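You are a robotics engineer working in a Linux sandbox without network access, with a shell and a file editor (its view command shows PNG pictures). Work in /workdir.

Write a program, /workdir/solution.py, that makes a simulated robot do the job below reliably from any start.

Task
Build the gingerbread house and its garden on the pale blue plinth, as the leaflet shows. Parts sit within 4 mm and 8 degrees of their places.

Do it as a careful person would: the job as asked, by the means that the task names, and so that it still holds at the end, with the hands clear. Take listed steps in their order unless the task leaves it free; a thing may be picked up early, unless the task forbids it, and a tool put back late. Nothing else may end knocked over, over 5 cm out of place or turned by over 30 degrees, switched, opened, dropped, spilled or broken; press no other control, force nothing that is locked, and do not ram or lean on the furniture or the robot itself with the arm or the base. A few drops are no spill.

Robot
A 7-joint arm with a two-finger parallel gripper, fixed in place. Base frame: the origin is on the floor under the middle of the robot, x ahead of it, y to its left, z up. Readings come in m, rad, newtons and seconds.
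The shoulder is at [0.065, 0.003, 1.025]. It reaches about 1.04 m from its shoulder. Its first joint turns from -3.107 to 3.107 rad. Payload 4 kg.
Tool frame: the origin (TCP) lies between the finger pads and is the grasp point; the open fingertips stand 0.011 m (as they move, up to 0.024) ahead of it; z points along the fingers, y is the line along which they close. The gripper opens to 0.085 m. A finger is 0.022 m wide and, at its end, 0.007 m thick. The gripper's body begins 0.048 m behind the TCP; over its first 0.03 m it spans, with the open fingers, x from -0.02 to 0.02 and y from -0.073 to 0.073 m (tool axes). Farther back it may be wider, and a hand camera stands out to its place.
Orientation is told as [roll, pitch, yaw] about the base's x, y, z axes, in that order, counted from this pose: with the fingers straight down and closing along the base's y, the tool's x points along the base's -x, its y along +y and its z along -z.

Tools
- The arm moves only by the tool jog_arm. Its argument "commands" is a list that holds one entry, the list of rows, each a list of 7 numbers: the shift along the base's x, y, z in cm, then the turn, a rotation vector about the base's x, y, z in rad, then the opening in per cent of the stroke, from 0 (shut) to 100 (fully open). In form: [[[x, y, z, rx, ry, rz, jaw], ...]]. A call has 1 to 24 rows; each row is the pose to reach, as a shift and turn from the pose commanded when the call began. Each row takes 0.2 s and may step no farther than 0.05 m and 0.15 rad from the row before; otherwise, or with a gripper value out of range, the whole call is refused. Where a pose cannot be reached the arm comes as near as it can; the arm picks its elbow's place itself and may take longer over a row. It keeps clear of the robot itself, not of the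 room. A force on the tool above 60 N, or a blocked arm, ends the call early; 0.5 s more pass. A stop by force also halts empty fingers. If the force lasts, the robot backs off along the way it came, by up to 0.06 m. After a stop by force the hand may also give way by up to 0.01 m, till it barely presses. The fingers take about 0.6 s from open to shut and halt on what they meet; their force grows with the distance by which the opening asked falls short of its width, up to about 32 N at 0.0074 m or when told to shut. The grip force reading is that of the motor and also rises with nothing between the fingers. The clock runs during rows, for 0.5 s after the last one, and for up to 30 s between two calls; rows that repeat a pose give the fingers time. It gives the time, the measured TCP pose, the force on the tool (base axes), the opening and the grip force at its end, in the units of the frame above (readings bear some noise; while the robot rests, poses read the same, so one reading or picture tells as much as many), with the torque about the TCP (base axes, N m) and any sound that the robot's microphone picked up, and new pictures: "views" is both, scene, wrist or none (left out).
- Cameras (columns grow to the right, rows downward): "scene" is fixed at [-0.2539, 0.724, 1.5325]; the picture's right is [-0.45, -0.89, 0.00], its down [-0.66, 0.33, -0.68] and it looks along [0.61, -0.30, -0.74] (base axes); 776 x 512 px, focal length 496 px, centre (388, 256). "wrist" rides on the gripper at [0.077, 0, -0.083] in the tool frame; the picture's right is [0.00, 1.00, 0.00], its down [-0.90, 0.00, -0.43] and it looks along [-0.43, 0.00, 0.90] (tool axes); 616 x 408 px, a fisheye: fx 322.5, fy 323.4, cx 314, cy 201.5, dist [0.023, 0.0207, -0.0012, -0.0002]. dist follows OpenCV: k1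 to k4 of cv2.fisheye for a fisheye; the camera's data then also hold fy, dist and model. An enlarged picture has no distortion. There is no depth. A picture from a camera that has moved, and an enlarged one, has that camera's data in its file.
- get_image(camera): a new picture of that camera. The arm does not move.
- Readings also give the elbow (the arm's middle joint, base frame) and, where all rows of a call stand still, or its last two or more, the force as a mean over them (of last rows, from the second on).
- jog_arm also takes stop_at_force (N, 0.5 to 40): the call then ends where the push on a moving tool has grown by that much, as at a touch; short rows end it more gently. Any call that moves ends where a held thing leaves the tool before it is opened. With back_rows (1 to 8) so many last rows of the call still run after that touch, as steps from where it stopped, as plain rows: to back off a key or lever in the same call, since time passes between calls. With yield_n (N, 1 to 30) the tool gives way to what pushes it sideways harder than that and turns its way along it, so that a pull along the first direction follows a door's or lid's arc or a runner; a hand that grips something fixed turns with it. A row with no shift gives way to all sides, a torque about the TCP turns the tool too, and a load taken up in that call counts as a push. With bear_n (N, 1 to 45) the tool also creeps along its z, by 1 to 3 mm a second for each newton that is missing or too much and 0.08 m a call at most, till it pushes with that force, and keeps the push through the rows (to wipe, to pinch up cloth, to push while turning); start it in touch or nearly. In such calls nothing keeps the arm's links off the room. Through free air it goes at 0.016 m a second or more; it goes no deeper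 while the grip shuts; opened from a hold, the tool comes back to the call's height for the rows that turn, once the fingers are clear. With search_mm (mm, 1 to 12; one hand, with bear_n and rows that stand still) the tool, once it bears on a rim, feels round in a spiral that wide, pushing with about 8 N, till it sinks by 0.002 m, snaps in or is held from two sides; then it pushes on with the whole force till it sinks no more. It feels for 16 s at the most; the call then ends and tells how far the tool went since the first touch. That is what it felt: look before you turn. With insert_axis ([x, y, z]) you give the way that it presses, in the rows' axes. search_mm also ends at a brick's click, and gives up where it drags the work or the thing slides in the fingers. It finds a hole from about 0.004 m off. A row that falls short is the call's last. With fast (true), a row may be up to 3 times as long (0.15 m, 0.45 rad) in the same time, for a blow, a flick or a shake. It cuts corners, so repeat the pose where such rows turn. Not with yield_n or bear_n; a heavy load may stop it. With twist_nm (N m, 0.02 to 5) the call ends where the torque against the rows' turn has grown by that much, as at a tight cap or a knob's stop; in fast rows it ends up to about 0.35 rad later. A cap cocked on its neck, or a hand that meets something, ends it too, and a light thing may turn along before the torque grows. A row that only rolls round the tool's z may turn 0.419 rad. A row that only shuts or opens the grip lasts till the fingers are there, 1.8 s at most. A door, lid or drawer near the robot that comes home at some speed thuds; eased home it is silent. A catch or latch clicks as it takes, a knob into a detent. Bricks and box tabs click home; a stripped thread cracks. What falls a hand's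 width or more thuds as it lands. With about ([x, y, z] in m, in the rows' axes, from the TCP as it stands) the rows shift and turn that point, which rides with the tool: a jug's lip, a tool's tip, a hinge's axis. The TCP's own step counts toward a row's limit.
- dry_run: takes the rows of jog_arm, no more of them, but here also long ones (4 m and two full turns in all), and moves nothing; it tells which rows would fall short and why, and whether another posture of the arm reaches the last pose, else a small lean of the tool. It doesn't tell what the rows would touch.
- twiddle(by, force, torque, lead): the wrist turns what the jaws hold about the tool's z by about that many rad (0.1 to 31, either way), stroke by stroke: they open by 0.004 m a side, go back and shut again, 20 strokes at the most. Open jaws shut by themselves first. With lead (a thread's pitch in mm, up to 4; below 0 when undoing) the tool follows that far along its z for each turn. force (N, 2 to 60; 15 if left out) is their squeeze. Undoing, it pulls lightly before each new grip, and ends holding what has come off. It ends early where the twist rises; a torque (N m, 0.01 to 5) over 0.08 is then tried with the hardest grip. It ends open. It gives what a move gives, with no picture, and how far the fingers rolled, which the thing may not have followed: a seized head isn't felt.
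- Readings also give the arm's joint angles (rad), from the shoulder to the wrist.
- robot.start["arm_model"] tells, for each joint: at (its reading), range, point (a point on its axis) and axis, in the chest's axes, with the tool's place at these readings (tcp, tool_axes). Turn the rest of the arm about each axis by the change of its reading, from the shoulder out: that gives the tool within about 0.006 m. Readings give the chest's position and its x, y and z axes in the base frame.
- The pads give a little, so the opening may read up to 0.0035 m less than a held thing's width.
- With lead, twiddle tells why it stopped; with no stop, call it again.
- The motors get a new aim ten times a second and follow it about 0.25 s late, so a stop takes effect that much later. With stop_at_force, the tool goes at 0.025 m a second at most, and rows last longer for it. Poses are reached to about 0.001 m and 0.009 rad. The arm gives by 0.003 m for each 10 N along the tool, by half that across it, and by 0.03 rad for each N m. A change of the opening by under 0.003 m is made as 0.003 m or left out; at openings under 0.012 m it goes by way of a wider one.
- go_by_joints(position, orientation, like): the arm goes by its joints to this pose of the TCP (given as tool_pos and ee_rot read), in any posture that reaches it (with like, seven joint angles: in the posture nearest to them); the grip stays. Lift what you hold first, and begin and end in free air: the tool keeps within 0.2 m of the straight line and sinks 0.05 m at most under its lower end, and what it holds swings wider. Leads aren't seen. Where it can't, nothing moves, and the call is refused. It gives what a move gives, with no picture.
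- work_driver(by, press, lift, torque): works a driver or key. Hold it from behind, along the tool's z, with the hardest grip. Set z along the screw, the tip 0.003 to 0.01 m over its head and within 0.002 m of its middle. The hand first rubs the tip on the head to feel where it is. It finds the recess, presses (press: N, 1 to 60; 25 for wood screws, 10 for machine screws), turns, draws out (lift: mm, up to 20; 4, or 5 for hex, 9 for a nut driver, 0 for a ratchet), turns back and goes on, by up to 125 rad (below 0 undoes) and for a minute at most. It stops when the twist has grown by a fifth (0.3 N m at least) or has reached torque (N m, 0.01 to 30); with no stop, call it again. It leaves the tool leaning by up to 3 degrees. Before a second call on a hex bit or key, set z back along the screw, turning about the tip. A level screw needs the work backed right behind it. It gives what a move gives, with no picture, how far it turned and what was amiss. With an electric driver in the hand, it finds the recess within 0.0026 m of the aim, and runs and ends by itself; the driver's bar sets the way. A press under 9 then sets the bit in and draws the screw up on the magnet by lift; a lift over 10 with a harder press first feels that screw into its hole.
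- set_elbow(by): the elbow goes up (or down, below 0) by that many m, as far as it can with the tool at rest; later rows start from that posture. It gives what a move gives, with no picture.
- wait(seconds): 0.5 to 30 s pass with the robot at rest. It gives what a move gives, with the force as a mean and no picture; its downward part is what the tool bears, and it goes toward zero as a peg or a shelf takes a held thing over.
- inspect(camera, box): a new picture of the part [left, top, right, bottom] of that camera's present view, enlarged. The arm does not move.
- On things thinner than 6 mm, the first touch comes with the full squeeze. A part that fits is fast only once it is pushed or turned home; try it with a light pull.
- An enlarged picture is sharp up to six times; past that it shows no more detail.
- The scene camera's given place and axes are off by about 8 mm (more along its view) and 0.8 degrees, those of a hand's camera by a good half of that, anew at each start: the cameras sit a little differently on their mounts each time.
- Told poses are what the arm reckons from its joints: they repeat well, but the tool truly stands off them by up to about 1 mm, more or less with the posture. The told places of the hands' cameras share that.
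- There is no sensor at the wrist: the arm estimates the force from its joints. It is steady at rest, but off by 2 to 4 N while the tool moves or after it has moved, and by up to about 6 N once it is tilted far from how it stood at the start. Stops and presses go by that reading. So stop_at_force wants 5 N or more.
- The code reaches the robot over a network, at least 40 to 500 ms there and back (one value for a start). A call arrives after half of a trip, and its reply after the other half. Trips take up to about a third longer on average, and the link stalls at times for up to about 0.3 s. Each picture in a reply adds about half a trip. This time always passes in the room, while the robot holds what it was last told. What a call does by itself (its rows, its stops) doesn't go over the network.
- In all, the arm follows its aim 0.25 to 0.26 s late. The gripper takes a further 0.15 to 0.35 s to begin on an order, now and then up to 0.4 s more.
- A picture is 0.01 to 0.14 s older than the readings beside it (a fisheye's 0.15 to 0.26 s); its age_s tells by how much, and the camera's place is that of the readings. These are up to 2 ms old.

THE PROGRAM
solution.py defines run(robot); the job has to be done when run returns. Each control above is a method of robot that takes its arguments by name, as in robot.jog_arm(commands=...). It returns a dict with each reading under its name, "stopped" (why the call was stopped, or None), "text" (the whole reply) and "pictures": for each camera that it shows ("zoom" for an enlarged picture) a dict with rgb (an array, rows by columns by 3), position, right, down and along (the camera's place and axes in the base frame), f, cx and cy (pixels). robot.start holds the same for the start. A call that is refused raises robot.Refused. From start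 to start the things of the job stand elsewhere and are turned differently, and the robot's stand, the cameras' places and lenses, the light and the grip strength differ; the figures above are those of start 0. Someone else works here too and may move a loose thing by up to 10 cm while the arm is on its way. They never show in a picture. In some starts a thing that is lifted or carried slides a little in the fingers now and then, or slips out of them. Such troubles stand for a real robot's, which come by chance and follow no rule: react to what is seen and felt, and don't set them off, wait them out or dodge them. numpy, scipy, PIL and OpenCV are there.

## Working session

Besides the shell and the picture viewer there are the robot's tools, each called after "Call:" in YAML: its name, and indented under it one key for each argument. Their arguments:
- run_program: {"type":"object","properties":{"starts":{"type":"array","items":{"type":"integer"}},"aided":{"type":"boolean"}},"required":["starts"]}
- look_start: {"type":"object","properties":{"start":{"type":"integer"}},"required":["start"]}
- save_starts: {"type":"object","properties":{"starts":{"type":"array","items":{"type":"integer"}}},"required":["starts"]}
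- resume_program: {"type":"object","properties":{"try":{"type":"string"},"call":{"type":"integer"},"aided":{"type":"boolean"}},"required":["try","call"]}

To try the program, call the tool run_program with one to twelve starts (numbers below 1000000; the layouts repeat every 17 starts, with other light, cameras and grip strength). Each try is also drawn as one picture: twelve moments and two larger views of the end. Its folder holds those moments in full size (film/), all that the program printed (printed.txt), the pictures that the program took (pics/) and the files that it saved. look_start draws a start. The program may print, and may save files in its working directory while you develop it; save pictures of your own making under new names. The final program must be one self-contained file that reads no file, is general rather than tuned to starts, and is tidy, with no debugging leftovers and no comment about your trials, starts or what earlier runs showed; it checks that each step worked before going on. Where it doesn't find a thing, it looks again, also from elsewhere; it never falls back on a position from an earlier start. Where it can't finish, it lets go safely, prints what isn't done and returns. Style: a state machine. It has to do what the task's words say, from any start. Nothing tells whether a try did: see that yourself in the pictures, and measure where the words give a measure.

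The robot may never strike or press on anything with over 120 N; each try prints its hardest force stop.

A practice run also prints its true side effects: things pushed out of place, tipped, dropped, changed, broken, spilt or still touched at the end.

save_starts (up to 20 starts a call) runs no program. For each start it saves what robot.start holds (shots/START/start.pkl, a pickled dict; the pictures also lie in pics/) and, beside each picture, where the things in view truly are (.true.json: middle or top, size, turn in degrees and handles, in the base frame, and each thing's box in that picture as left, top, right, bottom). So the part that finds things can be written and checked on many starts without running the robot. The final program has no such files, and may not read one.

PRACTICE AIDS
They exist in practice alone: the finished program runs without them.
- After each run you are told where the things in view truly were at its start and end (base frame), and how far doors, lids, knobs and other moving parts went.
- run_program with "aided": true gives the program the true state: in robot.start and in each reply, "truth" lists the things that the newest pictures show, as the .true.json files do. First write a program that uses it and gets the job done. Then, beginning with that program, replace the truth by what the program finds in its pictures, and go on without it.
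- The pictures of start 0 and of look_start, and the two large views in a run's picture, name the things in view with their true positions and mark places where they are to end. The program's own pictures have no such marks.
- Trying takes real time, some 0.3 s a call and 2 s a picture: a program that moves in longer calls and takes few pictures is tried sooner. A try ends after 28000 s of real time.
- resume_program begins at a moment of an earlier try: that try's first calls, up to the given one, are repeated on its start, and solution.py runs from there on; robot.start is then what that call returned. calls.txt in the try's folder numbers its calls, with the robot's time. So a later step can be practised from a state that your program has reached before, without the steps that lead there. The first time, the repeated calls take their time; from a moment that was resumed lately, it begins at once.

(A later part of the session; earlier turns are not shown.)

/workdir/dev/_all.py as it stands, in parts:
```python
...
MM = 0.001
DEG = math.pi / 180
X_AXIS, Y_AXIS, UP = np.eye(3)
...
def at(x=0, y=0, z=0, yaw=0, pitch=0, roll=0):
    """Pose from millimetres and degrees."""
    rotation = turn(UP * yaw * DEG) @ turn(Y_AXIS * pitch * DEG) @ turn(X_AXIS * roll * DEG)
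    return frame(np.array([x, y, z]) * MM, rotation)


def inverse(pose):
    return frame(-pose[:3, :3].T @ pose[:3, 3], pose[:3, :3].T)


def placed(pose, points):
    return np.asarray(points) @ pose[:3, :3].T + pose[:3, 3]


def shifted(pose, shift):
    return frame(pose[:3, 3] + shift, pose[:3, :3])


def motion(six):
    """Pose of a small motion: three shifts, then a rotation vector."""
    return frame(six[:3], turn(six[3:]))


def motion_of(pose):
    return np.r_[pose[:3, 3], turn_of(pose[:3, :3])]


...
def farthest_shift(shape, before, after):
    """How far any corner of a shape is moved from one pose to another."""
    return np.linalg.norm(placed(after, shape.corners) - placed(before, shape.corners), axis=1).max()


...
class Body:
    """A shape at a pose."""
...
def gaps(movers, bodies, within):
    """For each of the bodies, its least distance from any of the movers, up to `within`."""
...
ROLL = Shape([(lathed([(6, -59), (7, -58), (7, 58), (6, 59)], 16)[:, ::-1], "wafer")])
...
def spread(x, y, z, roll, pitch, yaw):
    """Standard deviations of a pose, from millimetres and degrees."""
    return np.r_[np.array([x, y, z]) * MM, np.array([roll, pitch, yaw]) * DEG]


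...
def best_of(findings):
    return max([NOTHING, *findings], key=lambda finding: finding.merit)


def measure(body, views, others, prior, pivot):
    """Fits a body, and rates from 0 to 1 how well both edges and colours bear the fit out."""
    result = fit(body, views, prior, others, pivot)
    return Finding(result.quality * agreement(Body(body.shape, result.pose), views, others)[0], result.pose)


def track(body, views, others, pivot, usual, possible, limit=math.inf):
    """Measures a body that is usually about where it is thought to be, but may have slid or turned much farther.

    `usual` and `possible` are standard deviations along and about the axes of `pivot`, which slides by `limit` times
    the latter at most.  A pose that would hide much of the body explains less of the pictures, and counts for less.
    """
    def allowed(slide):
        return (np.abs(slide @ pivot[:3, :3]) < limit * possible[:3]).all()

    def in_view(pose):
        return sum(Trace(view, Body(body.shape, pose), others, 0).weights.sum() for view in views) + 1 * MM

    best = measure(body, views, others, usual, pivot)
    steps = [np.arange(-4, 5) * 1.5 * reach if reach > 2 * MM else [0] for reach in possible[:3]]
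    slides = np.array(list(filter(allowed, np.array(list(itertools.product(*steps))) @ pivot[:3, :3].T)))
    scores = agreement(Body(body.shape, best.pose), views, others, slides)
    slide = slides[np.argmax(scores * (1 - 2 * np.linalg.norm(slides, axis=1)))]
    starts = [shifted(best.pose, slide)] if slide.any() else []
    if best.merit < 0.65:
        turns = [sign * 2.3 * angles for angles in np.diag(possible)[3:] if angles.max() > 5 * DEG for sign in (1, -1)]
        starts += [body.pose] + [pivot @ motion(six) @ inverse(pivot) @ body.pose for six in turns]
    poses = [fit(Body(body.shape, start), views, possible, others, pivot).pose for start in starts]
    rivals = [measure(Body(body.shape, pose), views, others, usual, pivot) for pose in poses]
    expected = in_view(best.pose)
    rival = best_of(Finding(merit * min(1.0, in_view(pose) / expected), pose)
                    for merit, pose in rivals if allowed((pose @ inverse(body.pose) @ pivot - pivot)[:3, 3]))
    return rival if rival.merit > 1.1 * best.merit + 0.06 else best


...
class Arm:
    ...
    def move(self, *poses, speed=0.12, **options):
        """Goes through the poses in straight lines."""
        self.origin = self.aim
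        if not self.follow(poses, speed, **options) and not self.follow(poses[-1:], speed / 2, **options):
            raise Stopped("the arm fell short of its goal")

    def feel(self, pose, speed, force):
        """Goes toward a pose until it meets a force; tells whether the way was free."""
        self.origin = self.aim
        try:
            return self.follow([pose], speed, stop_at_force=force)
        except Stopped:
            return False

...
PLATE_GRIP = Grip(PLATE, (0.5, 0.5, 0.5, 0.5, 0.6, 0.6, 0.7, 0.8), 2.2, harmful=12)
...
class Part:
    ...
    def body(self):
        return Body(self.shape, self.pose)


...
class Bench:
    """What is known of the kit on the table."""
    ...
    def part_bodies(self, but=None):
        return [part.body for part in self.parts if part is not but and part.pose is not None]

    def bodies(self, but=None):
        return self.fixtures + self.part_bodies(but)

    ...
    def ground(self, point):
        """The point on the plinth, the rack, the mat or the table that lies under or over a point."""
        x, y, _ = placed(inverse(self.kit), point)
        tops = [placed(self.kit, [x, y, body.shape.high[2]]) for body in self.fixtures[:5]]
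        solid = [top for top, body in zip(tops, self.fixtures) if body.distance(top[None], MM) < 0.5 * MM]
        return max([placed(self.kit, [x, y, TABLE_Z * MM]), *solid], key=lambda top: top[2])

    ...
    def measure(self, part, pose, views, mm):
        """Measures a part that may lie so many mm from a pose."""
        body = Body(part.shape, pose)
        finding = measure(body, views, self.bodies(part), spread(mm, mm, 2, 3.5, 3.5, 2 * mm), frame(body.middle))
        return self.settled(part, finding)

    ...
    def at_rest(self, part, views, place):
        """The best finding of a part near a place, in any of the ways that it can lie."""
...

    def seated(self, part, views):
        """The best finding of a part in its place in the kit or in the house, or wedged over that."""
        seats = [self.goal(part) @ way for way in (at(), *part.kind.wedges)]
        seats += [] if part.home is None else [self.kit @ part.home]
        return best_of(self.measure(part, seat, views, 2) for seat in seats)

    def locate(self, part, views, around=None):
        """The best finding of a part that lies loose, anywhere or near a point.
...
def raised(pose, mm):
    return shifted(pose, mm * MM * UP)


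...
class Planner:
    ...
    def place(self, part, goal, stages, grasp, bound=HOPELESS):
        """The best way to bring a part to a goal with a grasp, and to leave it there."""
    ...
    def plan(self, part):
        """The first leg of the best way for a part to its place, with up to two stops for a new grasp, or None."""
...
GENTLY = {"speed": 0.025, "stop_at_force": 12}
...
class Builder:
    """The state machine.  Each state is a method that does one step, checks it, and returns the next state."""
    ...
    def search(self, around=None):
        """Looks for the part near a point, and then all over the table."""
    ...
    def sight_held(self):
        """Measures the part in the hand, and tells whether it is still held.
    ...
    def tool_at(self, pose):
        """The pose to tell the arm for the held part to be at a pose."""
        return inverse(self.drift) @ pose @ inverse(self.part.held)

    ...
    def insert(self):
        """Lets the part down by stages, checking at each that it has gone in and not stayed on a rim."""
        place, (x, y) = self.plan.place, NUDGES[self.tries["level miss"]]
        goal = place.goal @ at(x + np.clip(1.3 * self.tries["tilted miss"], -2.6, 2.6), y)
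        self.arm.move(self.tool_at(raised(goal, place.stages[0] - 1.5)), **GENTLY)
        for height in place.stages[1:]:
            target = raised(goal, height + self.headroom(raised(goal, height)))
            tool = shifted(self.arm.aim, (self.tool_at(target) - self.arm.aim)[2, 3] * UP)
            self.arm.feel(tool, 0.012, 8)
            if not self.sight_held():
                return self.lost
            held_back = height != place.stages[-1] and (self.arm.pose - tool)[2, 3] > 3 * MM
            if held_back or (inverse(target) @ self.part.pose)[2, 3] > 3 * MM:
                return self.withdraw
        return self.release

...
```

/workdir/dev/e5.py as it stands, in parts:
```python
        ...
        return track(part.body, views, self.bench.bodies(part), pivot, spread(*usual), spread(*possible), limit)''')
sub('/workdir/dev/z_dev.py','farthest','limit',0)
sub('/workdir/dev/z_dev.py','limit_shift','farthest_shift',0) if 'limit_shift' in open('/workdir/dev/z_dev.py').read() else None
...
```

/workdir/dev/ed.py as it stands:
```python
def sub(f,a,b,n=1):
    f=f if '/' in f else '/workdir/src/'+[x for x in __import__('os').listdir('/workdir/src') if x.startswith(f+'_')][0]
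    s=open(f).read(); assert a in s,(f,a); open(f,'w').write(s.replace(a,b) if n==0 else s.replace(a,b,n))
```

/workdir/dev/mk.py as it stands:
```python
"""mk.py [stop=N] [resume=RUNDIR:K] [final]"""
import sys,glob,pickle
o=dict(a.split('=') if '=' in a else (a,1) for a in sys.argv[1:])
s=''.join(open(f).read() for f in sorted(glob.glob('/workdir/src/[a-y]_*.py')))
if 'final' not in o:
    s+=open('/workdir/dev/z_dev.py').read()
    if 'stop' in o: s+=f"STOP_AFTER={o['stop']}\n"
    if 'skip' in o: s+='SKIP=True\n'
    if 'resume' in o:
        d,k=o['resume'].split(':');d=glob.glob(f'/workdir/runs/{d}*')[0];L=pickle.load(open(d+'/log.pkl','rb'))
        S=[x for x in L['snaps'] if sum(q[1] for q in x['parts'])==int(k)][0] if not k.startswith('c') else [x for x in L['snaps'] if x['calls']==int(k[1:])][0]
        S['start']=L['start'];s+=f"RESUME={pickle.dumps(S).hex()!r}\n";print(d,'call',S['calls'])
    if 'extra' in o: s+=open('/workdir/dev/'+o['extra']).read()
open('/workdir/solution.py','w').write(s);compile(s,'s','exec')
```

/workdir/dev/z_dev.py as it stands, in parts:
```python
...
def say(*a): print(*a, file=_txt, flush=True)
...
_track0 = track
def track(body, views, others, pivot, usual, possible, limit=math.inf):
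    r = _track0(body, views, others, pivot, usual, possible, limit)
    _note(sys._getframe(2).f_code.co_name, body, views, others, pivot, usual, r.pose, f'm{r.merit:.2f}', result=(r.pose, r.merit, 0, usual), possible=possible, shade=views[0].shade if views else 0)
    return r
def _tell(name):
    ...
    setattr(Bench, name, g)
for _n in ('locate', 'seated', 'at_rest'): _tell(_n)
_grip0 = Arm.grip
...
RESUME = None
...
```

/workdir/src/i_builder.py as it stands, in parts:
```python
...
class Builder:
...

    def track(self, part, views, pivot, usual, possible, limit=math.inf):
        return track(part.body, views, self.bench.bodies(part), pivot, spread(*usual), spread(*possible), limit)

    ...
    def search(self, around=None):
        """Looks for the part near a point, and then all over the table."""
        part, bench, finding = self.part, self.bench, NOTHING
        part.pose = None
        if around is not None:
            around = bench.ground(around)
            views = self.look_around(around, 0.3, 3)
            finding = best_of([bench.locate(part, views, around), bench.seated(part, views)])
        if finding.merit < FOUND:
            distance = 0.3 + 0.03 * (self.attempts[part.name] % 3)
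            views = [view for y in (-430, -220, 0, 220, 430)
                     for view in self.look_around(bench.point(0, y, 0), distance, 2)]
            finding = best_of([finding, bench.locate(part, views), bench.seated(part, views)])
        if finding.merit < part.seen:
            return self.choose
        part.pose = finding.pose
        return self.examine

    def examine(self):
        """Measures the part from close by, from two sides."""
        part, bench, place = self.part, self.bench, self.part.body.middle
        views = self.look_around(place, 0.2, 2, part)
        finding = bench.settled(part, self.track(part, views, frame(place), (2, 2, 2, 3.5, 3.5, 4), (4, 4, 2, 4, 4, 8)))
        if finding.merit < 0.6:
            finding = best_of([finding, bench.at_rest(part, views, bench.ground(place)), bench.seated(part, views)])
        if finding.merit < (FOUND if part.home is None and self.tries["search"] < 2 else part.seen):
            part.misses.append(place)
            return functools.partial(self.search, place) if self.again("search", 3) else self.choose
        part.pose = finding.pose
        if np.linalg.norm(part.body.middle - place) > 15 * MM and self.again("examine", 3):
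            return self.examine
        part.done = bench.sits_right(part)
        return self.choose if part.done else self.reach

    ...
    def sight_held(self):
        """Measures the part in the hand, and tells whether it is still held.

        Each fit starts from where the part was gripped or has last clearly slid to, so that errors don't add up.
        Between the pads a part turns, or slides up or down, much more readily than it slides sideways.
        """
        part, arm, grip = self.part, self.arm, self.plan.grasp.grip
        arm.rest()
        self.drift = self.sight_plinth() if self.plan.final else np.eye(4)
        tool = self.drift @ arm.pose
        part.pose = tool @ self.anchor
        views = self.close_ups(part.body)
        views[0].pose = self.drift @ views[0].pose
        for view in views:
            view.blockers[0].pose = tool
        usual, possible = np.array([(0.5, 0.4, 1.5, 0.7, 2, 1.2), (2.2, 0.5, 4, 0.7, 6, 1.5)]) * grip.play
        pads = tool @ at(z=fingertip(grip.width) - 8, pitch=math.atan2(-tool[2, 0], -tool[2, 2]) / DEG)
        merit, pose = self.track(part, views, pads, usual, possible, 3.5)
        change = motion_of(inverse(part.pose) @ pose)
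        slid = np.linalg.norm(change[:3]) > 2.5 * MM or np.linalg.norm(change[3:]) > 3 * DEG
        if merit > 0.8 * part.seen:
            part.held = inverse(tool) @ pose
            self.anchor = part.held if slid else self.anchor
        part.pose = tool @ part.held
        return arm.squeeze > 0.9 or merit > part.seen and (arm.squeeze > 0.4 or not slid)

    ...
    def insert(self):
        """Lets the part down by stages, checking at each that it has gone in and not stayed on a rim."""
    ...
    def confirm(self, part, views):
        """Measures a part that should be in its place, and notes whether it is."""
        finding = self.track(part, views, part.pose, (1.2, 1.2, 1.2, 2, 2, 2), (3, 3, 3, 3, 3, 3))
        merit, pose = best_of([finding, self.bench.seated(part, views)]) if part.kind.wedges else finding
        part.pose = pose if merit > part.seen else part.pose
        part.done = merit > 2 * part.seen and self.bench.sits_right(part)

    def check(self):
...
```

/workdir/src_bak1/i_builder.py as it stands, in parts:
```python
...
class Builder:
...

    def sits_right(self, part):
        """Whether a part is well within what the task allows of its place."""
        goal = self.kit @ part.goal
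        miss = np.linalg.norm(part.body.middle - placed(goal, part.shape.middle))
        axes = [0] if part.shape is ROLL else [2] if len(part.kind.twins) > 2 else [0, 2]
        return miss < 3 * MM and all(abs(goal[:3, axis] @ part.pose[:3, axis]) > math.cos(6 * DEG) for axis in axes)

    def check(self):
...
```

```bash
cd /workdir && python - <<'E'
import sys;sys.path.insert(0,'dev')
from ed import sub
sub('f','''    def seated(self, part, views):
        """The best finding of a part in its place in the kit or in the house, or wedged over that."""
        seats = [self.goal(part) @ way for way in (at(), *part.kind.wedges)]
        seats += [] if part.home is None else [self.kit @ part.home]
        return best_of(self.measure(part, seat, views, 2) for seat in seats)
''','''    def wedges(self, part):
        """The poses in which a part may stick over its place, as far as the other parts leave room for them."""
        poses, others = [self.goal(part) @ wedge for wedge in part.kind.wedges], self.part_bodies(part)
        return [pose for pose in poses if gaps([Body(part.shape, pose)], others, MM).min() > -2 * MM]

    def seatings(self, part, views):
        """Findings of a part in its place in the house, wedged over that, and in its place in the kit."""
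        seats = [self.goal(part), *self.wedges(part)] + ([] if part.home is None else [self.kit @ part.home])
        return [self.measure(part, seat, views, 2) for seat in seats]
''')
sub('f','''    def sits_right(self, part):
        """Whether a part is within what the task allows of its place, with some margin."""
        goal = self.goal(part)
        miss = np.linalg.norm(part.body.middle - placed(goal, part.shape.middle))
        axes = [0] if part.shape is ROLL else [2] if len(part.kind.twins) > 2 else [0, 2]
        return miss < 3.4 * MM and all(abs(goal[:3, axis] @ part.pose[:3, axis]) > math.cos(7 * DEG) for axis in axes)
''','''    def sits_right(self, part, pose):
        """Whether a part at a pose is within what the task allows of its place, with some margin."""
        goal = self.goal(part)
        miss = np.linalg.norm(placed(pose - goal, part.shape.middle))
        axes = [0] if part.shape is ROLL else [2] if len(part.kind.twins) > 2 else [0, 2]
        return miss < 3.4 * MM and all(abs(goal[:3, axis] @ pose[:3, axis]) > math.cos(7 * DEG) for axis in axes)
''')
sub('c','def track(body, views, others, pivot, usual, possible, limit=math.inf):','def track(body, views, others, pivot, usual, possible, limit=math.inf, suspects=()):')
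sub('c','''    the latter at most.  A pose that would hide much of the body explains less of the pictures, and counts for less.
''','''    the latter at most; `suspects` are further poses to try.  A pose that would hide much of the body explains less of
    the pictures, and counts for less.
''')
sub('c','''        starts += [body.pose] + [pivot @ motion(six) @ inverse(pivot) @ body.pose for six in turns]''',
'''        starts += [body.pose, *suspects] + [pivot @ motion(six) @ inverse(pivot) @ body.pose for six in turns]''')
sub('i','''    def track(self, part, views, pivot, usual, possible, limit=math.inf):
        return track(part.body, views, self.bench.bodies(part), pivot, spread(*usual), spread(*possible), limit)''',
'''    def track(self, part, views, pivot, usual, possible, *more):
        return track(part.body, views, self.bench.bodies(part), pivot, spread(*usual), spread(*possible), *more)''')
sub('i','best_of([bench.locate(part, views, around), bench.seated(part, views)])','best_of([bench.locate(part, views, around), *bench.seatings(part, views)])')
sub('i','best_of([finding, bench.locate(part, views), bench.seated(part, views)])','best_of([finding, bench.locate(part, views), *bench.seatings(part, views)])')
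sub('i','''        if finding.merit < 0.6:
            finding = best_of([finding, bench.at_rest(part, views, bench.ground(place)), bench.seated(part, views)])''',
'''        if finding.merit < 0.6:
            finding = best_of([finding, bench.at_rest(part, views, bench.ground(place)), *bench.seatings(part, views)])''')
sub('i','part.done = bench.sits_right(part)','part.done = bench.sits_right(part, part.pose)')
sub('i','''        merit, pose = self.track(part, views, pads, usual, possible, 3.5)
''','''        twin = inverse(self.bench.goal(part)) @ self.plan.place.goal
        wedges = [pose @ twin for pose in self.bench.wedges(part)] if self.plan.final else []
        near = [pose for pose in wedges if farthest_shift(part.shape, part.pose, pose) < 20 * MM]
        merit, pose = self.track(part, views, pads, usual, possible, 3.5, near)
''')
sub('i','''        """Measures a part that should be in its place, and notes whether it is."""
        finding = self.track(part, views, part.pose, (1.2, 1.2, 1.2, 2, 2, 2), (3, 3, 3, 3, 3, 3))
        merit, pose = best_of([finding, self.bench.seated(part, views)]) if part.kind.wedges else finding
        part.pose = pose if merit > part.seen else part.pose
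        part.done = merit > 2 * part.seen and self.bench.sits_right(part)
''','''        """Measures a part that should be in its place, and notes whether it clearly is."""
        findings = [self.track(part, views, part.pose, (1.2, 1.2, 1.2, 2, 2, 2), (3, 3, 3, 3, 3, 3))]
        findings += self.bench.seatings(part, views) if part.kind.wedges else []
        merit, pose = best_of(findings)
        doubt = best_of(finding for finding in findings if not self.bench.sits_right(part, finding.pose)).merit
        part.pose = pose if merit > part.seen else part.pose
        part.done = merit > 2 * part.seen and doubt < 0.85 * merit
''')
E
sed -i 's/def track(body, views, others, pivot, usual, possible, limit=math.inf):/def track(body, views, others, pivot, usual, possible, *more):/; s/r = _track0(body, views, others, pivot, usual, possible, limit)/r = _track0(body, views, others, pivot, usual, possible, *more)/' dev/z_dev.py
python - <<'E'
p='/workdir/dev/z_dev.py';s=open(p).read()
s=s.replace("for _n in ('locate', 'seated', 'at_rest'): _tell(_n)","""for _n in ('locate', 'at_rest'): _tell(_n)
_seat0 = Bench.seatings
def _seat1(self, part, views):
    r = _seat0(self, part, views); d = motion_of(inverse(self.goal(part)) @ best_of(r).pose) if best_of(r).pose is not None else np.zeros(6)
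    say(f'   seatings {part.name}', ' '.join(f"{f.merit:.2f}{'+' if self.sits_right(part, f.pose) else '-'}" for f in r), f'{(d[:3]/MM).round(1)}{(d[3:]/DEG).round(1)}')
    return r
Bench.seatings = _seat1""")
open(p,'w').write(s)
E
sed -n '/def sight_held/,/def tool_at/p' src/i_builder.py
```

```text
    def sight_held(self):
        """Measures the part in the hand, and tells whether it is still held.

        Each fit starts from where the part was gripped or has last clearly slid to, so that errors don't add up.
        Between the pads a part turns, or slides up or down, much more readily than it slides sideways.
        """
        part, arm, grip = self.part, self.arm, self.plan.grasp.grip
        arm.rest()
        self.drift = self.sight_plinth() if self.plan.final else np.eye(4)
        tool = self.drift @ arm.pose
        part.pose = tool @ self.anchor
        views = self.close_ups(part.body)
        views[0].pose = self.drift @ views[0].pose
        for view in views:
            view.blockers[0].pose = tool
        usual, possible = np.array([(0.5, 0.4, 1.5, 0.7, 2, 1.2), (2.2, 0.5, 4, 0.7, 6, 1.5)]) * grip.play
        pads = tool @ at(z=fingertip(grip.width) - 8, pitch=math.atan2(-tool[2, 0], -tool[2, 2]) / DEG)
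        twin = inverse(self.bench.goal(part)) @ self.plan.place.goal
        wedges = [pose @ twin for pose in self.bench.wedges(part)] if self.plan.final else []
        near = [pose for pose in wedges if farthest_shift(part.shape, part.pose, pose) < 20 * MM]
        merit, pose = self.track(part, views, pads, usual, possible, 3.5, near)
        change = motion_of(inverse(part.pose) @ pose)
        slid = np.linalg.norm(change[:3]) > 2.5 * MM or np.linalg.norm(change[3:]) > 3 * DEG
        if merit > 0.8 * part.seen:
            part.held = inverse(tool) @ pose
            self.anchor = part.held if slid else self.anchor
        part.pose = tool @ part.held
        return arm.squeeze > 0.9 or merit > part.seen and (arm.squeeze > 0.4 or not slid)

    def tool_at(self, pose):
```

```bash
cd /workdir && python - <<'E'
import sys;sys.path.insert(0,'dev')
from ed import sub
sub('i','''        twin = inverse(self.bench.goal(part)) @ self.plan.place.goal
        wedges = [pose @ twin for pose in self.bench.wedges(part)] if self.plan.final else []
        near = [pose for pose in wedges if farthest_shift(part.shape, part.pose, pose) < 20 * MM]
        merit, pose = self.track(part, views, pads, usual, possible, 3.5, near)
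''','''        merit, pose = self.track(part, views, pads, usual, possible, 3.5, suspects)
''')
sub('i','def sight_held(self):','def sight_held(self, suspects=()):')
sub('i','''        self.arm.move(self.tool_at(raised(goal, place.stages[0] - 1.5)), **GENTLY)
''','''        wedges = self.part.kind.wedges if self.plan.grasp.grip is PLATE_GRIP else ()
        self.arm.move(self.tool_at(raised(goal, place.stages[0] - 1.5)), **GENTLY)
''')
sub('i','''            self.arm.feel(tool, 0.012, 8)
            if not self.sight_held():''','''            self.arm.feel(tool, 0.012, 8)
            if not self.sight_held([place.goal @ wedge for wedge in wedges]):''')
sub('f','''    def wedges(self, part):
        """The poses in which a part may stick over its place, as far as the other parts leave room for them."""
        poses, others = [self.goal(part) @ wedge for wedge in part.kind.wedges], self.part_bodies(part)
        return [pose for pose in poses if gaps([Body(part.shape, pose)], others, MM).min() > -2 * MM]

    def seatings(self, part, views):
        """Findings of a part in its place in the house, wedged over that, and in its place in the kit."""
        seats = [self.goal(part), *self.wedges(part)] + ([] if part.home is None else [self.kit @ part.home])
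        return [self.measure(part, seat, views, 2) for seat in seats]
''','''    def seatings(self, part, views):
        """Findings of a part in its place in the house, wedged over that as far as there is room, and in the kit."""
        goal, others = self.goal(part), self.part_bodies(part)
        seats = [goal] + [goal @ wedge for wedge in part.kind.wedges
                          if gaps([Body(part.shape, goal @ wedge)], others, MM).min() > -2 * MM]
        seats += [] if part.home is None else [self.kit @ part.home]
        return [self.measure(part, seat, views, 2) for seat in seats]
''')
E
cat > dev/x_wedge.py <<'E'

_ins0 = Builder.insert
def insert(self):
    p = self.part
    if p.name in ('right fence', 'left fence') and self.attempts[p.name] == 1 and self.plan.final:
        place = self.plan.place; s = 1 if (p.name == 'left fence') == (RESUME is None or len(RESUME) % 4 == 0) else -1
        goal = place.goal @ at(3.0 * s, 0)
        self.arm.move(self.tool_at(raised(goal, place.stages[0] - 1.5)), **GENTLY)
        for height in place.stages[1:]:
            tool = shifted(self.arm.aim, (self.tool_at(raised(goal, height)) - self.arm.aim)[2, 3] * UP)
            self.arm.feel(tool, 0.012, 8)
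            self.sight_held([place.goal @ w for w in p.kind.wedges])
        return self.release
    return _ins0(self)
Builder.insert = insert
E
python dev/mk.py resume=046_start112:18 extra=x_wedge.py
```

```text
/workdir/runs/046_start112 call 766
```

Call:
resume_program:
  try: "runs/046_start112"
  call: 766
  aided: false

```text
start 112: the program ran to its end; ended at 1700 s after 221 calls; force stops 0; side effects: none; picture: runs/047_start112/film.png
truly, at the start (base frame, m): candy stick middle [0.064, 0.559, 0.76], turned -45.0 degrees; window gable middle [0.315, 0.605, 0.781], turned -45.0 degrees; side wall middle [0.226, 0.693, 0.762], turned -45.0 degrees; side wall middle [0.195, 0.661, 0.762], turned -45.0 degrees; chocolate chimney middle [0.711, 0.112, 0.745], turned -48.0 degrees; door gable middle [0.283, 0.573, 0.781], turned -45.0 degrees; dark tree half middle [0.156, 0.636, 0.76], turned -45.0 degrees; dark tree half middle [0.216, 0.576, 0.76], turned -45.0 degrees; biscuit door middle [0.276, 0.516, 0.755], turned -45.0 degrees; gingerbread figure middle [0.244, 0.484, 0.763], turned -45.0 degrees; wafer fence middle [0.124, 0.605, 0.749], turned -45.0 degrees; wafer fence middle [0.184, 0.544, 0.749], turned -45.0 degrees; light tree half middle [0.467, 0.141, 0.759], turned -45.0 degrees; roof panel middle [0.346, 0.179, 0.735], turned 45.0 degrees; gumdrop middle [0.004, 0.553, 0.74], turned -11.0 degrees; light tree half middle [0.527, 0.081, 0.759], turned -45.0 degrees
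truly, at the end (base frame, m): candy stick middle [0.328, 0.329, 0.761], turned -45.0 degrees; window gable middle [0.464, 0.422, 0.782], turned -45.0 degrees; side wall middle [0.399, 0.422, 0.763], turned -135.0 degrees; side wall middle [0.465, 0.356, 0.763], turned 45.0 degrees; chocolate chimney middle [0.454, 0.411, 0.851], turned 135.0 degrees; door gable middle [0.399, 0.357, 0.782], turned -45.0 degrees; dark tree half middle [0.363, 0.471, 0.761], turned 135.0 degrees; dark tree half middle [0.514, 0.321, 0.761], turned -45.0 degrees; biscuit door middle [0.395, 0.327, 0.756], turned 45.0 degrees; gingerbread figure middle [0.329, 0.393, 0.764], turned -45.0 degrees; wafer fence middle [0.297, 0.36, 0.75], turned 135.0 degrees; wafer fence middle [0.402, 0.254, 0.75], turned 135.0 degrees; light tree half middle [0.363, 0.471, 0.775], turned 45.0 degrees; roof panel middle [0.408, 0.413, 0.824], turned 135.0 degrees; gumdrop middle [0.43, 0.288, 0.744], turned 17.0 degrees; light tree half middle [0.514, 0.321, 0.775], turned 45.0 degrees
the house and its garden are built
```

```bash
cd /workdir && grep -v "PLINTH" runs/047_start112/log.txt | cut -c1-150 | sed -n 1,150p
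```

```text
[766 t0 c1] choose  w19.1 g0.0 F[-0.  0.  0.] 
[766 t0 c1] reach right fence w19.1 g0.0 F[-0.  0.  0.] 
   fit0 sight_part FENCE m0.57 d[-0.8 -0.4  0. ][-0.1 -0.2  0.1]
[772 t1345 c2] grip  w19.1 g0.1 F[ 1. -0.  2.] plan 0.2 g0.0 pk0.0 z[ 0.  0. -1.] x[ 0.  1. -0.] -> z[-0.  0. -1.] x[ 0. -1.  0.] r2 True
   fit1 sight_part FENCE m0.44 d[ 0.5  0.2 -0.1][ 0.3  0.4 -0.1]
   ask 6.5 -> 6.9/1.6
   ask 6.5 -> 6.9/2.5
[777 t1353 c2] lift  w6.9 g2.5 F[ 1. -1.  2.] 
[778 t1356 c2] carry  w6.9 g2.1 F[ 1. -0. -1.] 
[782 t1368 c2] approach  w6.9 g2.8 F[1. 0. 2.] 
   fit3 sight_held FENCE m0.37 d[ 0.2 -0.5 -0.1][0.1 0.6 0.4]
[788 t1375 c3] align  w6.9 g3.1 F[1. 0. 1.] off[ 0.5  0.1 41.7][0.3 0.8 0.5] done=False
   fit5 sight_held FENCE m0.34 d[ 0.   0.1 -0.2][0.2 1.  0.1]
[792 t1376 c3] insert  w6.9 g2.4 F[1. 0. 1.] off[-0.2  0.1 16.6][ 0.1  0.6 -0.3] done=False
   fit7 sight_held FENCE m0.33 d[-0.  -0.1  1. ][0.1 0.5 0.1]
   fit9 sight_held FENCE m0.23 d[ 0.4  0.1 -1. ][ 0.1 -0.7  0.3]
[803 t1389 c5] release  w6.9 g2.7 F[ 0. -0.  5.] off[-2.7  0.1 -0.8][-0.2 -1.7  0.2] done=False
[805 t1396 c5] check  w16.1 g0.1 F[ 0. -0. -1.] off[0. 0. 0.][0. 0. 0.] done=False
   fit10 confirm FENCE m0.34 d[-1.7  0.4  9. ][ 0.5  1.9 -0.1]
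   seatings right fence 0.25+ 0.29- 0.30- 0.31- 0.00- [-0.2  0.4 11. ][ 0.6  0.7 -0.1]
[808 t1397 c5] choose right fence w16.1 g0.0 F[ 1. -0. -1.] off[-1.7  0.4  9. ][ 0.5  1.9 -0.1] done=False
[808 t1397 c5] examine right fence w16.1 g0.0 F[ 1. -0. -1.] 
   fit11 examine FENCE m0.37 d[ 1.  -0.8 -1.4][-1.8 -2.   0.6]
   at_rest right fence m0.03 [-81. -68.   5.] up[-0.  1.  0.] x[ 0.7  0.7 -0. ]
   seatings right fence 0.31+ 0.49- 0.34- 0.29- 0.00- [-1.4 -0.2  6. ][-0.7 16.9  0.3]
[818 t1415 c6] reach right fence w16.1 g0.1 F[0. 1. 1.] 
   fit12 sight_part FENCE m0.59 d[ 0.4 -1.   0.1][-0.2  0.4 -0.2]
[823 t1426 c7] grip  w20.0 g0.0 F[ 0. -1.  1.] plan 0.3 g0.0 pk0.0 z[-0.   0.3 -1. ] x[-0.   1.   0.3] -> z[ 0.  0. -1.] x[ 0.  1. -0.] r2 True
   fit13 sight_part FENCE m0.48 d[-0.9 -0.   0.6][-0.3  0.6 -0. ]
   ask 6.5 -> 6.9/3.0
[826 t1430 c7] lift  w6.9 g3.0 F[-0. -2.  1.] 
[827 t1432 c7] carry  w6.9 g2.0 F[ 0. -0.  0.] 
[830 t1438 c7] approach  w6.9 g3.0 F[-0.  1.  1.] 
   fit15 sight_held FENCE m0.42 d[ 0.6 -0.3  0.8][ 0.5 -1.7  0.3]
[836 t1445 c7] align  w6.9 g2.8 F[1. 0. 2.] off[ 0.8 -0.5 42.4][ 0.6 -1.8  0.5] done=False
   fit17 sight_held FENCE m0.26 d[ 0.8 -0.5  0.4][ 0.3 -1.6  0. ]
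[840 t1446 c8] insert  w6.9 g2.7 F[1. 0. 2.] off[-0.  -0.1 16.8][-0.4  0.1 -0.4] done=False
   fit19 sight_held FENCE m0.30 d[ 1.7 -0.6  3.3][ 0.3 -6.6  0.2]
[846 t1453 c8] withdraw  w6.9 g2.6 F[ 1. -1.  4.] off[ 1.7 -0.4 11.5][ 0.  -4.7  0.3] done=False
[847 t1457 c8] align  w6.9 g2.7 F[0. 0. 0.] off[ 1.7 -0.4 11.5][ 0.  -4.7  0.3] done=False
   fit21 sight_held FENCE m0.28 d[ 0.2 -0.1 -0.5][0.1 0.1 0. ]
[852 t1462 c9] align  w6.9 g2.9 F[ 0. -1.  2.] off[ 1.6  0.1 17.9][ 0.2 -4.7  0.3] done=False
   fit23 sight_held FENCE m0.24 d[ 0.1 -0.2 -0.3][0.3 0.1 0.1]
[856 t1463 c9] insert  w6.9 g2.3 F[ 0. -1.  2.] off[ 0.5 -0.  17.6][ 0.  -0.2  0. ] done=False
   fit25 sight_held FENCE m0.25 d[-0.1 -0.2 -0.4][0.1 0.3 0.9]
   fit27 sight_held FENCE m0.25 d[-0.2 -0.1 -0.4][0.1 0.6 0.1]
[867 t1476 c10] release  w6.9 g2.1 F[0. 1. 2.] off[-0.9 -0.   0.6][-0.2  0.3  0. ] done=False
[869 t1483 c10] check  w15.6 g0.1 F[ 1.  0. -2.] off[0. 0. 0.][0. 0. 0.] done=False
   fit28 confirm FENCE m0.41 d[-2.1 -0.3 -0.5][ 0.3 -0.1 -0.1]
   seatings right fence 0.35+ 0.15- 0.21- 0.09- 0.00- [ 2.6  0.8 -0.9][ 0.7  0.3 -0.1]
[872 t1484 c11] choose right fence w15.6 g0.0 F[ 1.  0. -2.] off[-2.1 -0.3 -0.5][ 0.3 -0.1 -0.1] done=True
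[872 t1484 c11] reach left fence w15.6 g0.0 F[ 1.  0. -2.] 
   fit29 sight_part FENCE m0.65 d[ 0.1 -0.7 -0.1][-0.2 -0.3  0. ]
[878 t1503 c13] grip  w19.6 g0.0 F[1. 0. 2.] plan 1.9 g0.8 pk0.0 z[-0.  0. -1.] x[ 0. -1.  0.] -> z[ 0.  0. -1.] x[ 0.  1. -0.] r2 True
   fit30 sight_part FENCE m0.66 d[ 0.1 -0.2  0.2][-0.2  0.1  0.1]
   ask 6.5 -> 6.9/3.6
[881 t1507 c13] lift  w6.9 g3.6 F[1. 0. 2.] 
[882 t1510 c13] carry  w6.9 g3.7 F[ 1. -1.  0.] 
[886 t1522 c13] approach  w6.9 g3.6 F[ 0. -1.  1.] 
   fit32 sight_held FENCE m0.37 d[-0.4 -0.8  0.4][ 0.2 -0.2  0. ]
[892 t1529 c14] align  w6.9 g3.7 F[2. 0. 1.] off[ 0.3 -0.4 42.6][ 0.1 -0.1 -0.1] done=False
   fit34 sight_held FENCE m0.39 d[-0.5 -0.5  0.2][ 0.5 -1.5  0.1]
[896 t1530 c14] insert  w6.9 g3.6 F[ 1. -0.  1.] off[ 0.3  0.2 15.7][ 0.4 -1.4  0.1] done=False
   fit36 sight_held FENCE m0.46 d[-0.  -0.8  2.1][ 0.2 -6.7  0.2]
   fit38 sight_held FENCE m0.44 d[-0.8  0.1  6.8][ -0.1 -13.3  -0.2]
[907 t1543 c16] release  w6.9 g3.4 F[2. 0. 5.] off[ 2.4 -0.   7.7][ -0.4 -18.7   0.1] done=False
[909 t1550 c16] check  w15.6 g0.0 F[ 0. -1.  0.] off[0. 0. 0.][0. 0. 0.] done=False
   fit39 confirm FENCE m0.36 d[-2.1 -1.1  3.2][-1.4 -3.1 -0.2]
   seatings left fence 0.26- 0.39- 0.23- 0.33- 0.00- [-1.3  0.4  7.1][-0.1 17.2 -0.1]
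[912 t1552 c16] choose left fence w15.6 g0.2 F[ 0. -1.  0.] off[ 1.3 -0.4  7.1][-26.9  -0.2 177.9] done=False
[912 t1552 c16] examine left fence w15.6 g0.2 F[ 0. -1.  0.] 
   fit40 examine FENCE m0.28 d[-2.   1.5  1.1][ 4.4  0.2 -0. ]
   at_rest left fence m0.04 [-82.  78.   4.] up[-0.  1.  0.] x[ 0. -1. -0.]
   seatings left fence 0.05- 0.28- 0.09- 0.12- 0.00- [-2.8  1.9  8.8][ 4.3 17.2 -0.9]
[920 t1566 c17] reach left fence w15.6 g0.1 F[ 1. -0. -0.] 
   fit41 sight_part FENCE m0.57 d[ 1.1  1.1 -0.4][ 0.5 -0.1  0.2]
[927 t1590 c20] grip  w19.6 g0.0 F[-0. -1.  2.] plan 2.3 g1.0 pk0.3 z[ 0.1  0.1 -1. ] x[-0.  -1.  -0.1] -> z[-0.  -0.2 -1. ] x[-0.  -1.   0.2] r2 True
   fit42 sight_part FENCE m0.48 d[ 0.7  0.2 -0.1][ 0.6 -0.2  0.1]
   ask 6.5 -> 7.1/4.6
[930 t1594 c20] lift  w7.1 g4.6 F[-2. -2.  2.] 
[931 t1597 c20] carry  w6.9 g3.4 F[ 1. -1.  0.] 
[935 t1604 c20] approach  w6.9 g3.4 F[-1.  2.  2.] 
   fit44 sight_held FENCE m0.41 d[-1.3  0.7  1.1][-0.1  1.4  0.1]
[941 t1611 c21] align  w6.9 g3.7 F[0. 1. 2.] off[-1.7  0.5 42.9][-0.2  1.2 -0. ] done=False
   fit46 sight_held FENCE m0.41 d[-1.   0.8  1.2][-0.1  1.1  0. ]
[945 t1612 c21] insert  w6.9 g3.8 F[0. 1. 2.] off[ 0.8  0.2 17.2][ 0.3 -0.3 -0. ] done=False
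   fit48 sight_held FENCE m0.41 d[-1.2  0.8  1.9][0.1 0.1 0.1]
   fit50 sight_held FENCE m0.43 d[-0.5  0.7  1.9][-0.3  0.4  0.2]
[956 t1625 c23] release  w6.9 g3.5 F[1. 1. 4.] off[ 0.3 -0.1  1.6][-0.2 -0.5  0.2] done=False
[958 t1632 c23] check  w16.1 g0.1 F[-0.  1. -1.] off[0. 0. 0.][0. 0. 0.] done=False
   fit51 confirm FENCE m0.49 d[ 0.3 -0.2  1.1][ 0.  -0.5  0.1]
   seatings left fence 0.44+ 0.28- 0.34- 0.18- 0.00- [-0.2  0.6  1.2][1.  0.3 0.1]
[961 t1634 c23] choose left fence w16.1 g0.1 F[ 0.  1. -1.] off[ 0.3 -0.2  1.1][ 0.  -0.5  0.1] done=True
[961 t1634 c23] review  w16.1 g0.1 F[ 0.  1. -1.] 
   fit54 confirm WALL m0.42 d[ 0.1 -0.3  1.3][-0.7  0.6 -0. ]
   seatings left wall 0.42+ 0.00- [ 1.7 -0.8 -1.2][ 0.3 -1.3  0.4]
   fit55 confirm PANEL m0.55 d[ 0.5  0.3 -1.1][-0.2  0.5 -0.2]
   fit56 confirm PANEL m0.54 d[ 0.5  1.  -0.7][-0.3 -0.2  0.2]
   fit57 confirm ROLL m0.66 d[ 0.1  0.3 -0.5][-0.7  0.2 -0. ]
   fit58 confirm CHIMNEY m0.42 d[-0.7 -0.1 -0.3][-0.3  0.3  0.1]
   fit59 confirm LIGHT_TREE m0.46 d[-0.1  0.3 -0.4][-0.4 -0.6  0.7]
   fit60 confirm LIGHT_TREE m0.53 d[-0.  -0.4 -1.5][-0.4  0.2  0.6]
   fit61 confirm DOOR m0.54 d[ 0.7 -0.1 -0.8][ 0.1 -0.5  0.7]
   seatings door 0.57+ 0.07- 0.25- 0.00- [1.  0.2 0.4][-0.6 -1.   1. ]
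   fit62 confirm FIGURE m0.54 d[ 0.7  0.  -1.4][-0.6  0.2 -0.3]
   seatings figure 0.54+ 0.13- 0.10- 0.23- 0.00- [-0.1 -0.1  0.4][-0.5 -0.4 -0.5]
   fit63 confirm ORANGE_GUMDROP m0.70 d[ 0.1  0.1 -0.9][-0.3  0.1  0. ]
   seatings orange gumdrop 0.68+ 0.27- 0.25- 0.28- 0.25- 0.19- 0.16- 0.13- 0.11- 0.13- 0.20- [ 0.2 -0.6  1.3][-0.3 -0.3  0. ]
   fit64 confirm PURPLE_GUMDROP m0.77 d[-0.4  0.3 -0.3][ 0.1 -0.3  0.1]
   seatings purple gumdrop 0.78+ 0.28- 0.32- 0.29- 0.28- 0.28- 0.29- 0.26- 0.25- 0.25- 0.23- [0.4 0.4 1.6][ 1.  -1.4  0.9]
   fit65 confirm CANDY m0.41 d[0.3 0.2 0.1][-0.5 -0.2  0. ]
   fit66 confirm CANDY m0.47 d[ 0.  -0.5 -0.6][-0.6 -0.2  0.1]
   fit67 confirm FENCE m0.35 d[1.9 1.4 0.6][1.4 0.5 0. ]
   seatings right fence 0.31+ 0.14- 0.20- 0.15- 0.06- [-0.  -1.2  0.4][-2.6 -0.6 -0.5]
   fit68 confirm FENCE m0.34 d[-0.1  0.6 -1.3][ 1.4  0.5 -0.2]
   seatings left fence 0.37+ 0.10- 0.15- 0.07- 0.05- [-0.2 -0.6 -0.3][-1.8  0.  -0.1]
[985 t1681 c37] finish  w16.1 g0.1 F[2. 1. 0.] 
```

```bash
cd /workdir && cat > dev/rim.py <<'E'
import re,sys,glob,collections,numpy as np
def vec(s): return np.array([float(x) for x in s.split()])
T=collections.defaultdict(list)
for pre in sys.argv[1:]:
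  for f in sorted(glob.glob(f'runs/{pre}*/log.txt')):
    part=None;first=False;L=open(f).read().split('\n');pend=None
    for l in L:
        m=re.match(r'\[\d+ t\d+ c\d+\] (\w+) (.*?) ?w\d',l)
        if not m: continue
        st=m.group(1)
        if st=='reach': part=m.group(2);first=True
        if st=='grip':
            g=re.search(r'-> z\[(.*?)\] x\[(.*?)\] r\d (\w+)',l);tz,tx,final=vec(g.group(1)),vec(g.group(2)),g.group(3)=='True'
        if st=='insert' and first and final: pend=True;first=False
        elif pend and st in('withdraw','release','lost','recover'):
            pend=None;o=re.search(r'off\[(.*?)\]\[(.*?)\]',l)
            if st=='release': T[part].append('.')
            elif st=='withdraw':
                d,r=vec(o.group(1)),vec(o.group(2));T[part].append(f"<{f.split('/')[1][-3:].strip('t')} z{d[2]:.0f} p{r[1]:.0f} x{tx[0]:.0f},{tx[1]:.0f}>")
for p,v in T.items(): print(f'{p:22s}',len(v),sum(x!='.' for x in v),' '.join(x for x in v if x!='.'))
E
python dev/rim.py 036 044 046
```

```text
door gable             23 2 <87 z14 p1 x-0,-1> <103 z14 p1 x-0,-1>
window gable           24 1 <101 z12 p-0 x0,-1>
right wall             23 0 
left wall              23 0 
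left roof panel        22 0 
right roof panel       23 0 
ridge roll             23 0 
chimney                23 0 
right dark tree half   23 2 <87 z12 p-0 x-0,-1> <103 z11 p-0 x-0,-1>
left dark tree half    23 1 <103 z13 p1 x-0,-1>
left light tree half   23 0 
right light tree half  23 0 
door                   23 0 
figure                 23 3 <66 z12 p0 x-0,-1> <101 z13 p0 x0,-1> <103 z13 p2 x-0,-1>
orange gumdrop         25 1 <94 z9 p-0 x-1,-1>
purple gumdrop         23 0 
right candy stick      23 2 <93 z13 p-0 x-1,-0> <95 z11 p-0 x1,-0>
left candy stick       23 2 <102 z11 p0 x1,-0> <96 z12 p0 x1,0>
right fence            24 1 <66 z14 p0 x0,1>
left fence             23 2 <102 z3 p-0 x0,1> <112 z8 p18 x0,1>
```

```bash
cd /workdir && python dev/mk.py final && awk 'length>120' solution.py; python dev/mk.py
```

```text
(no output)
```

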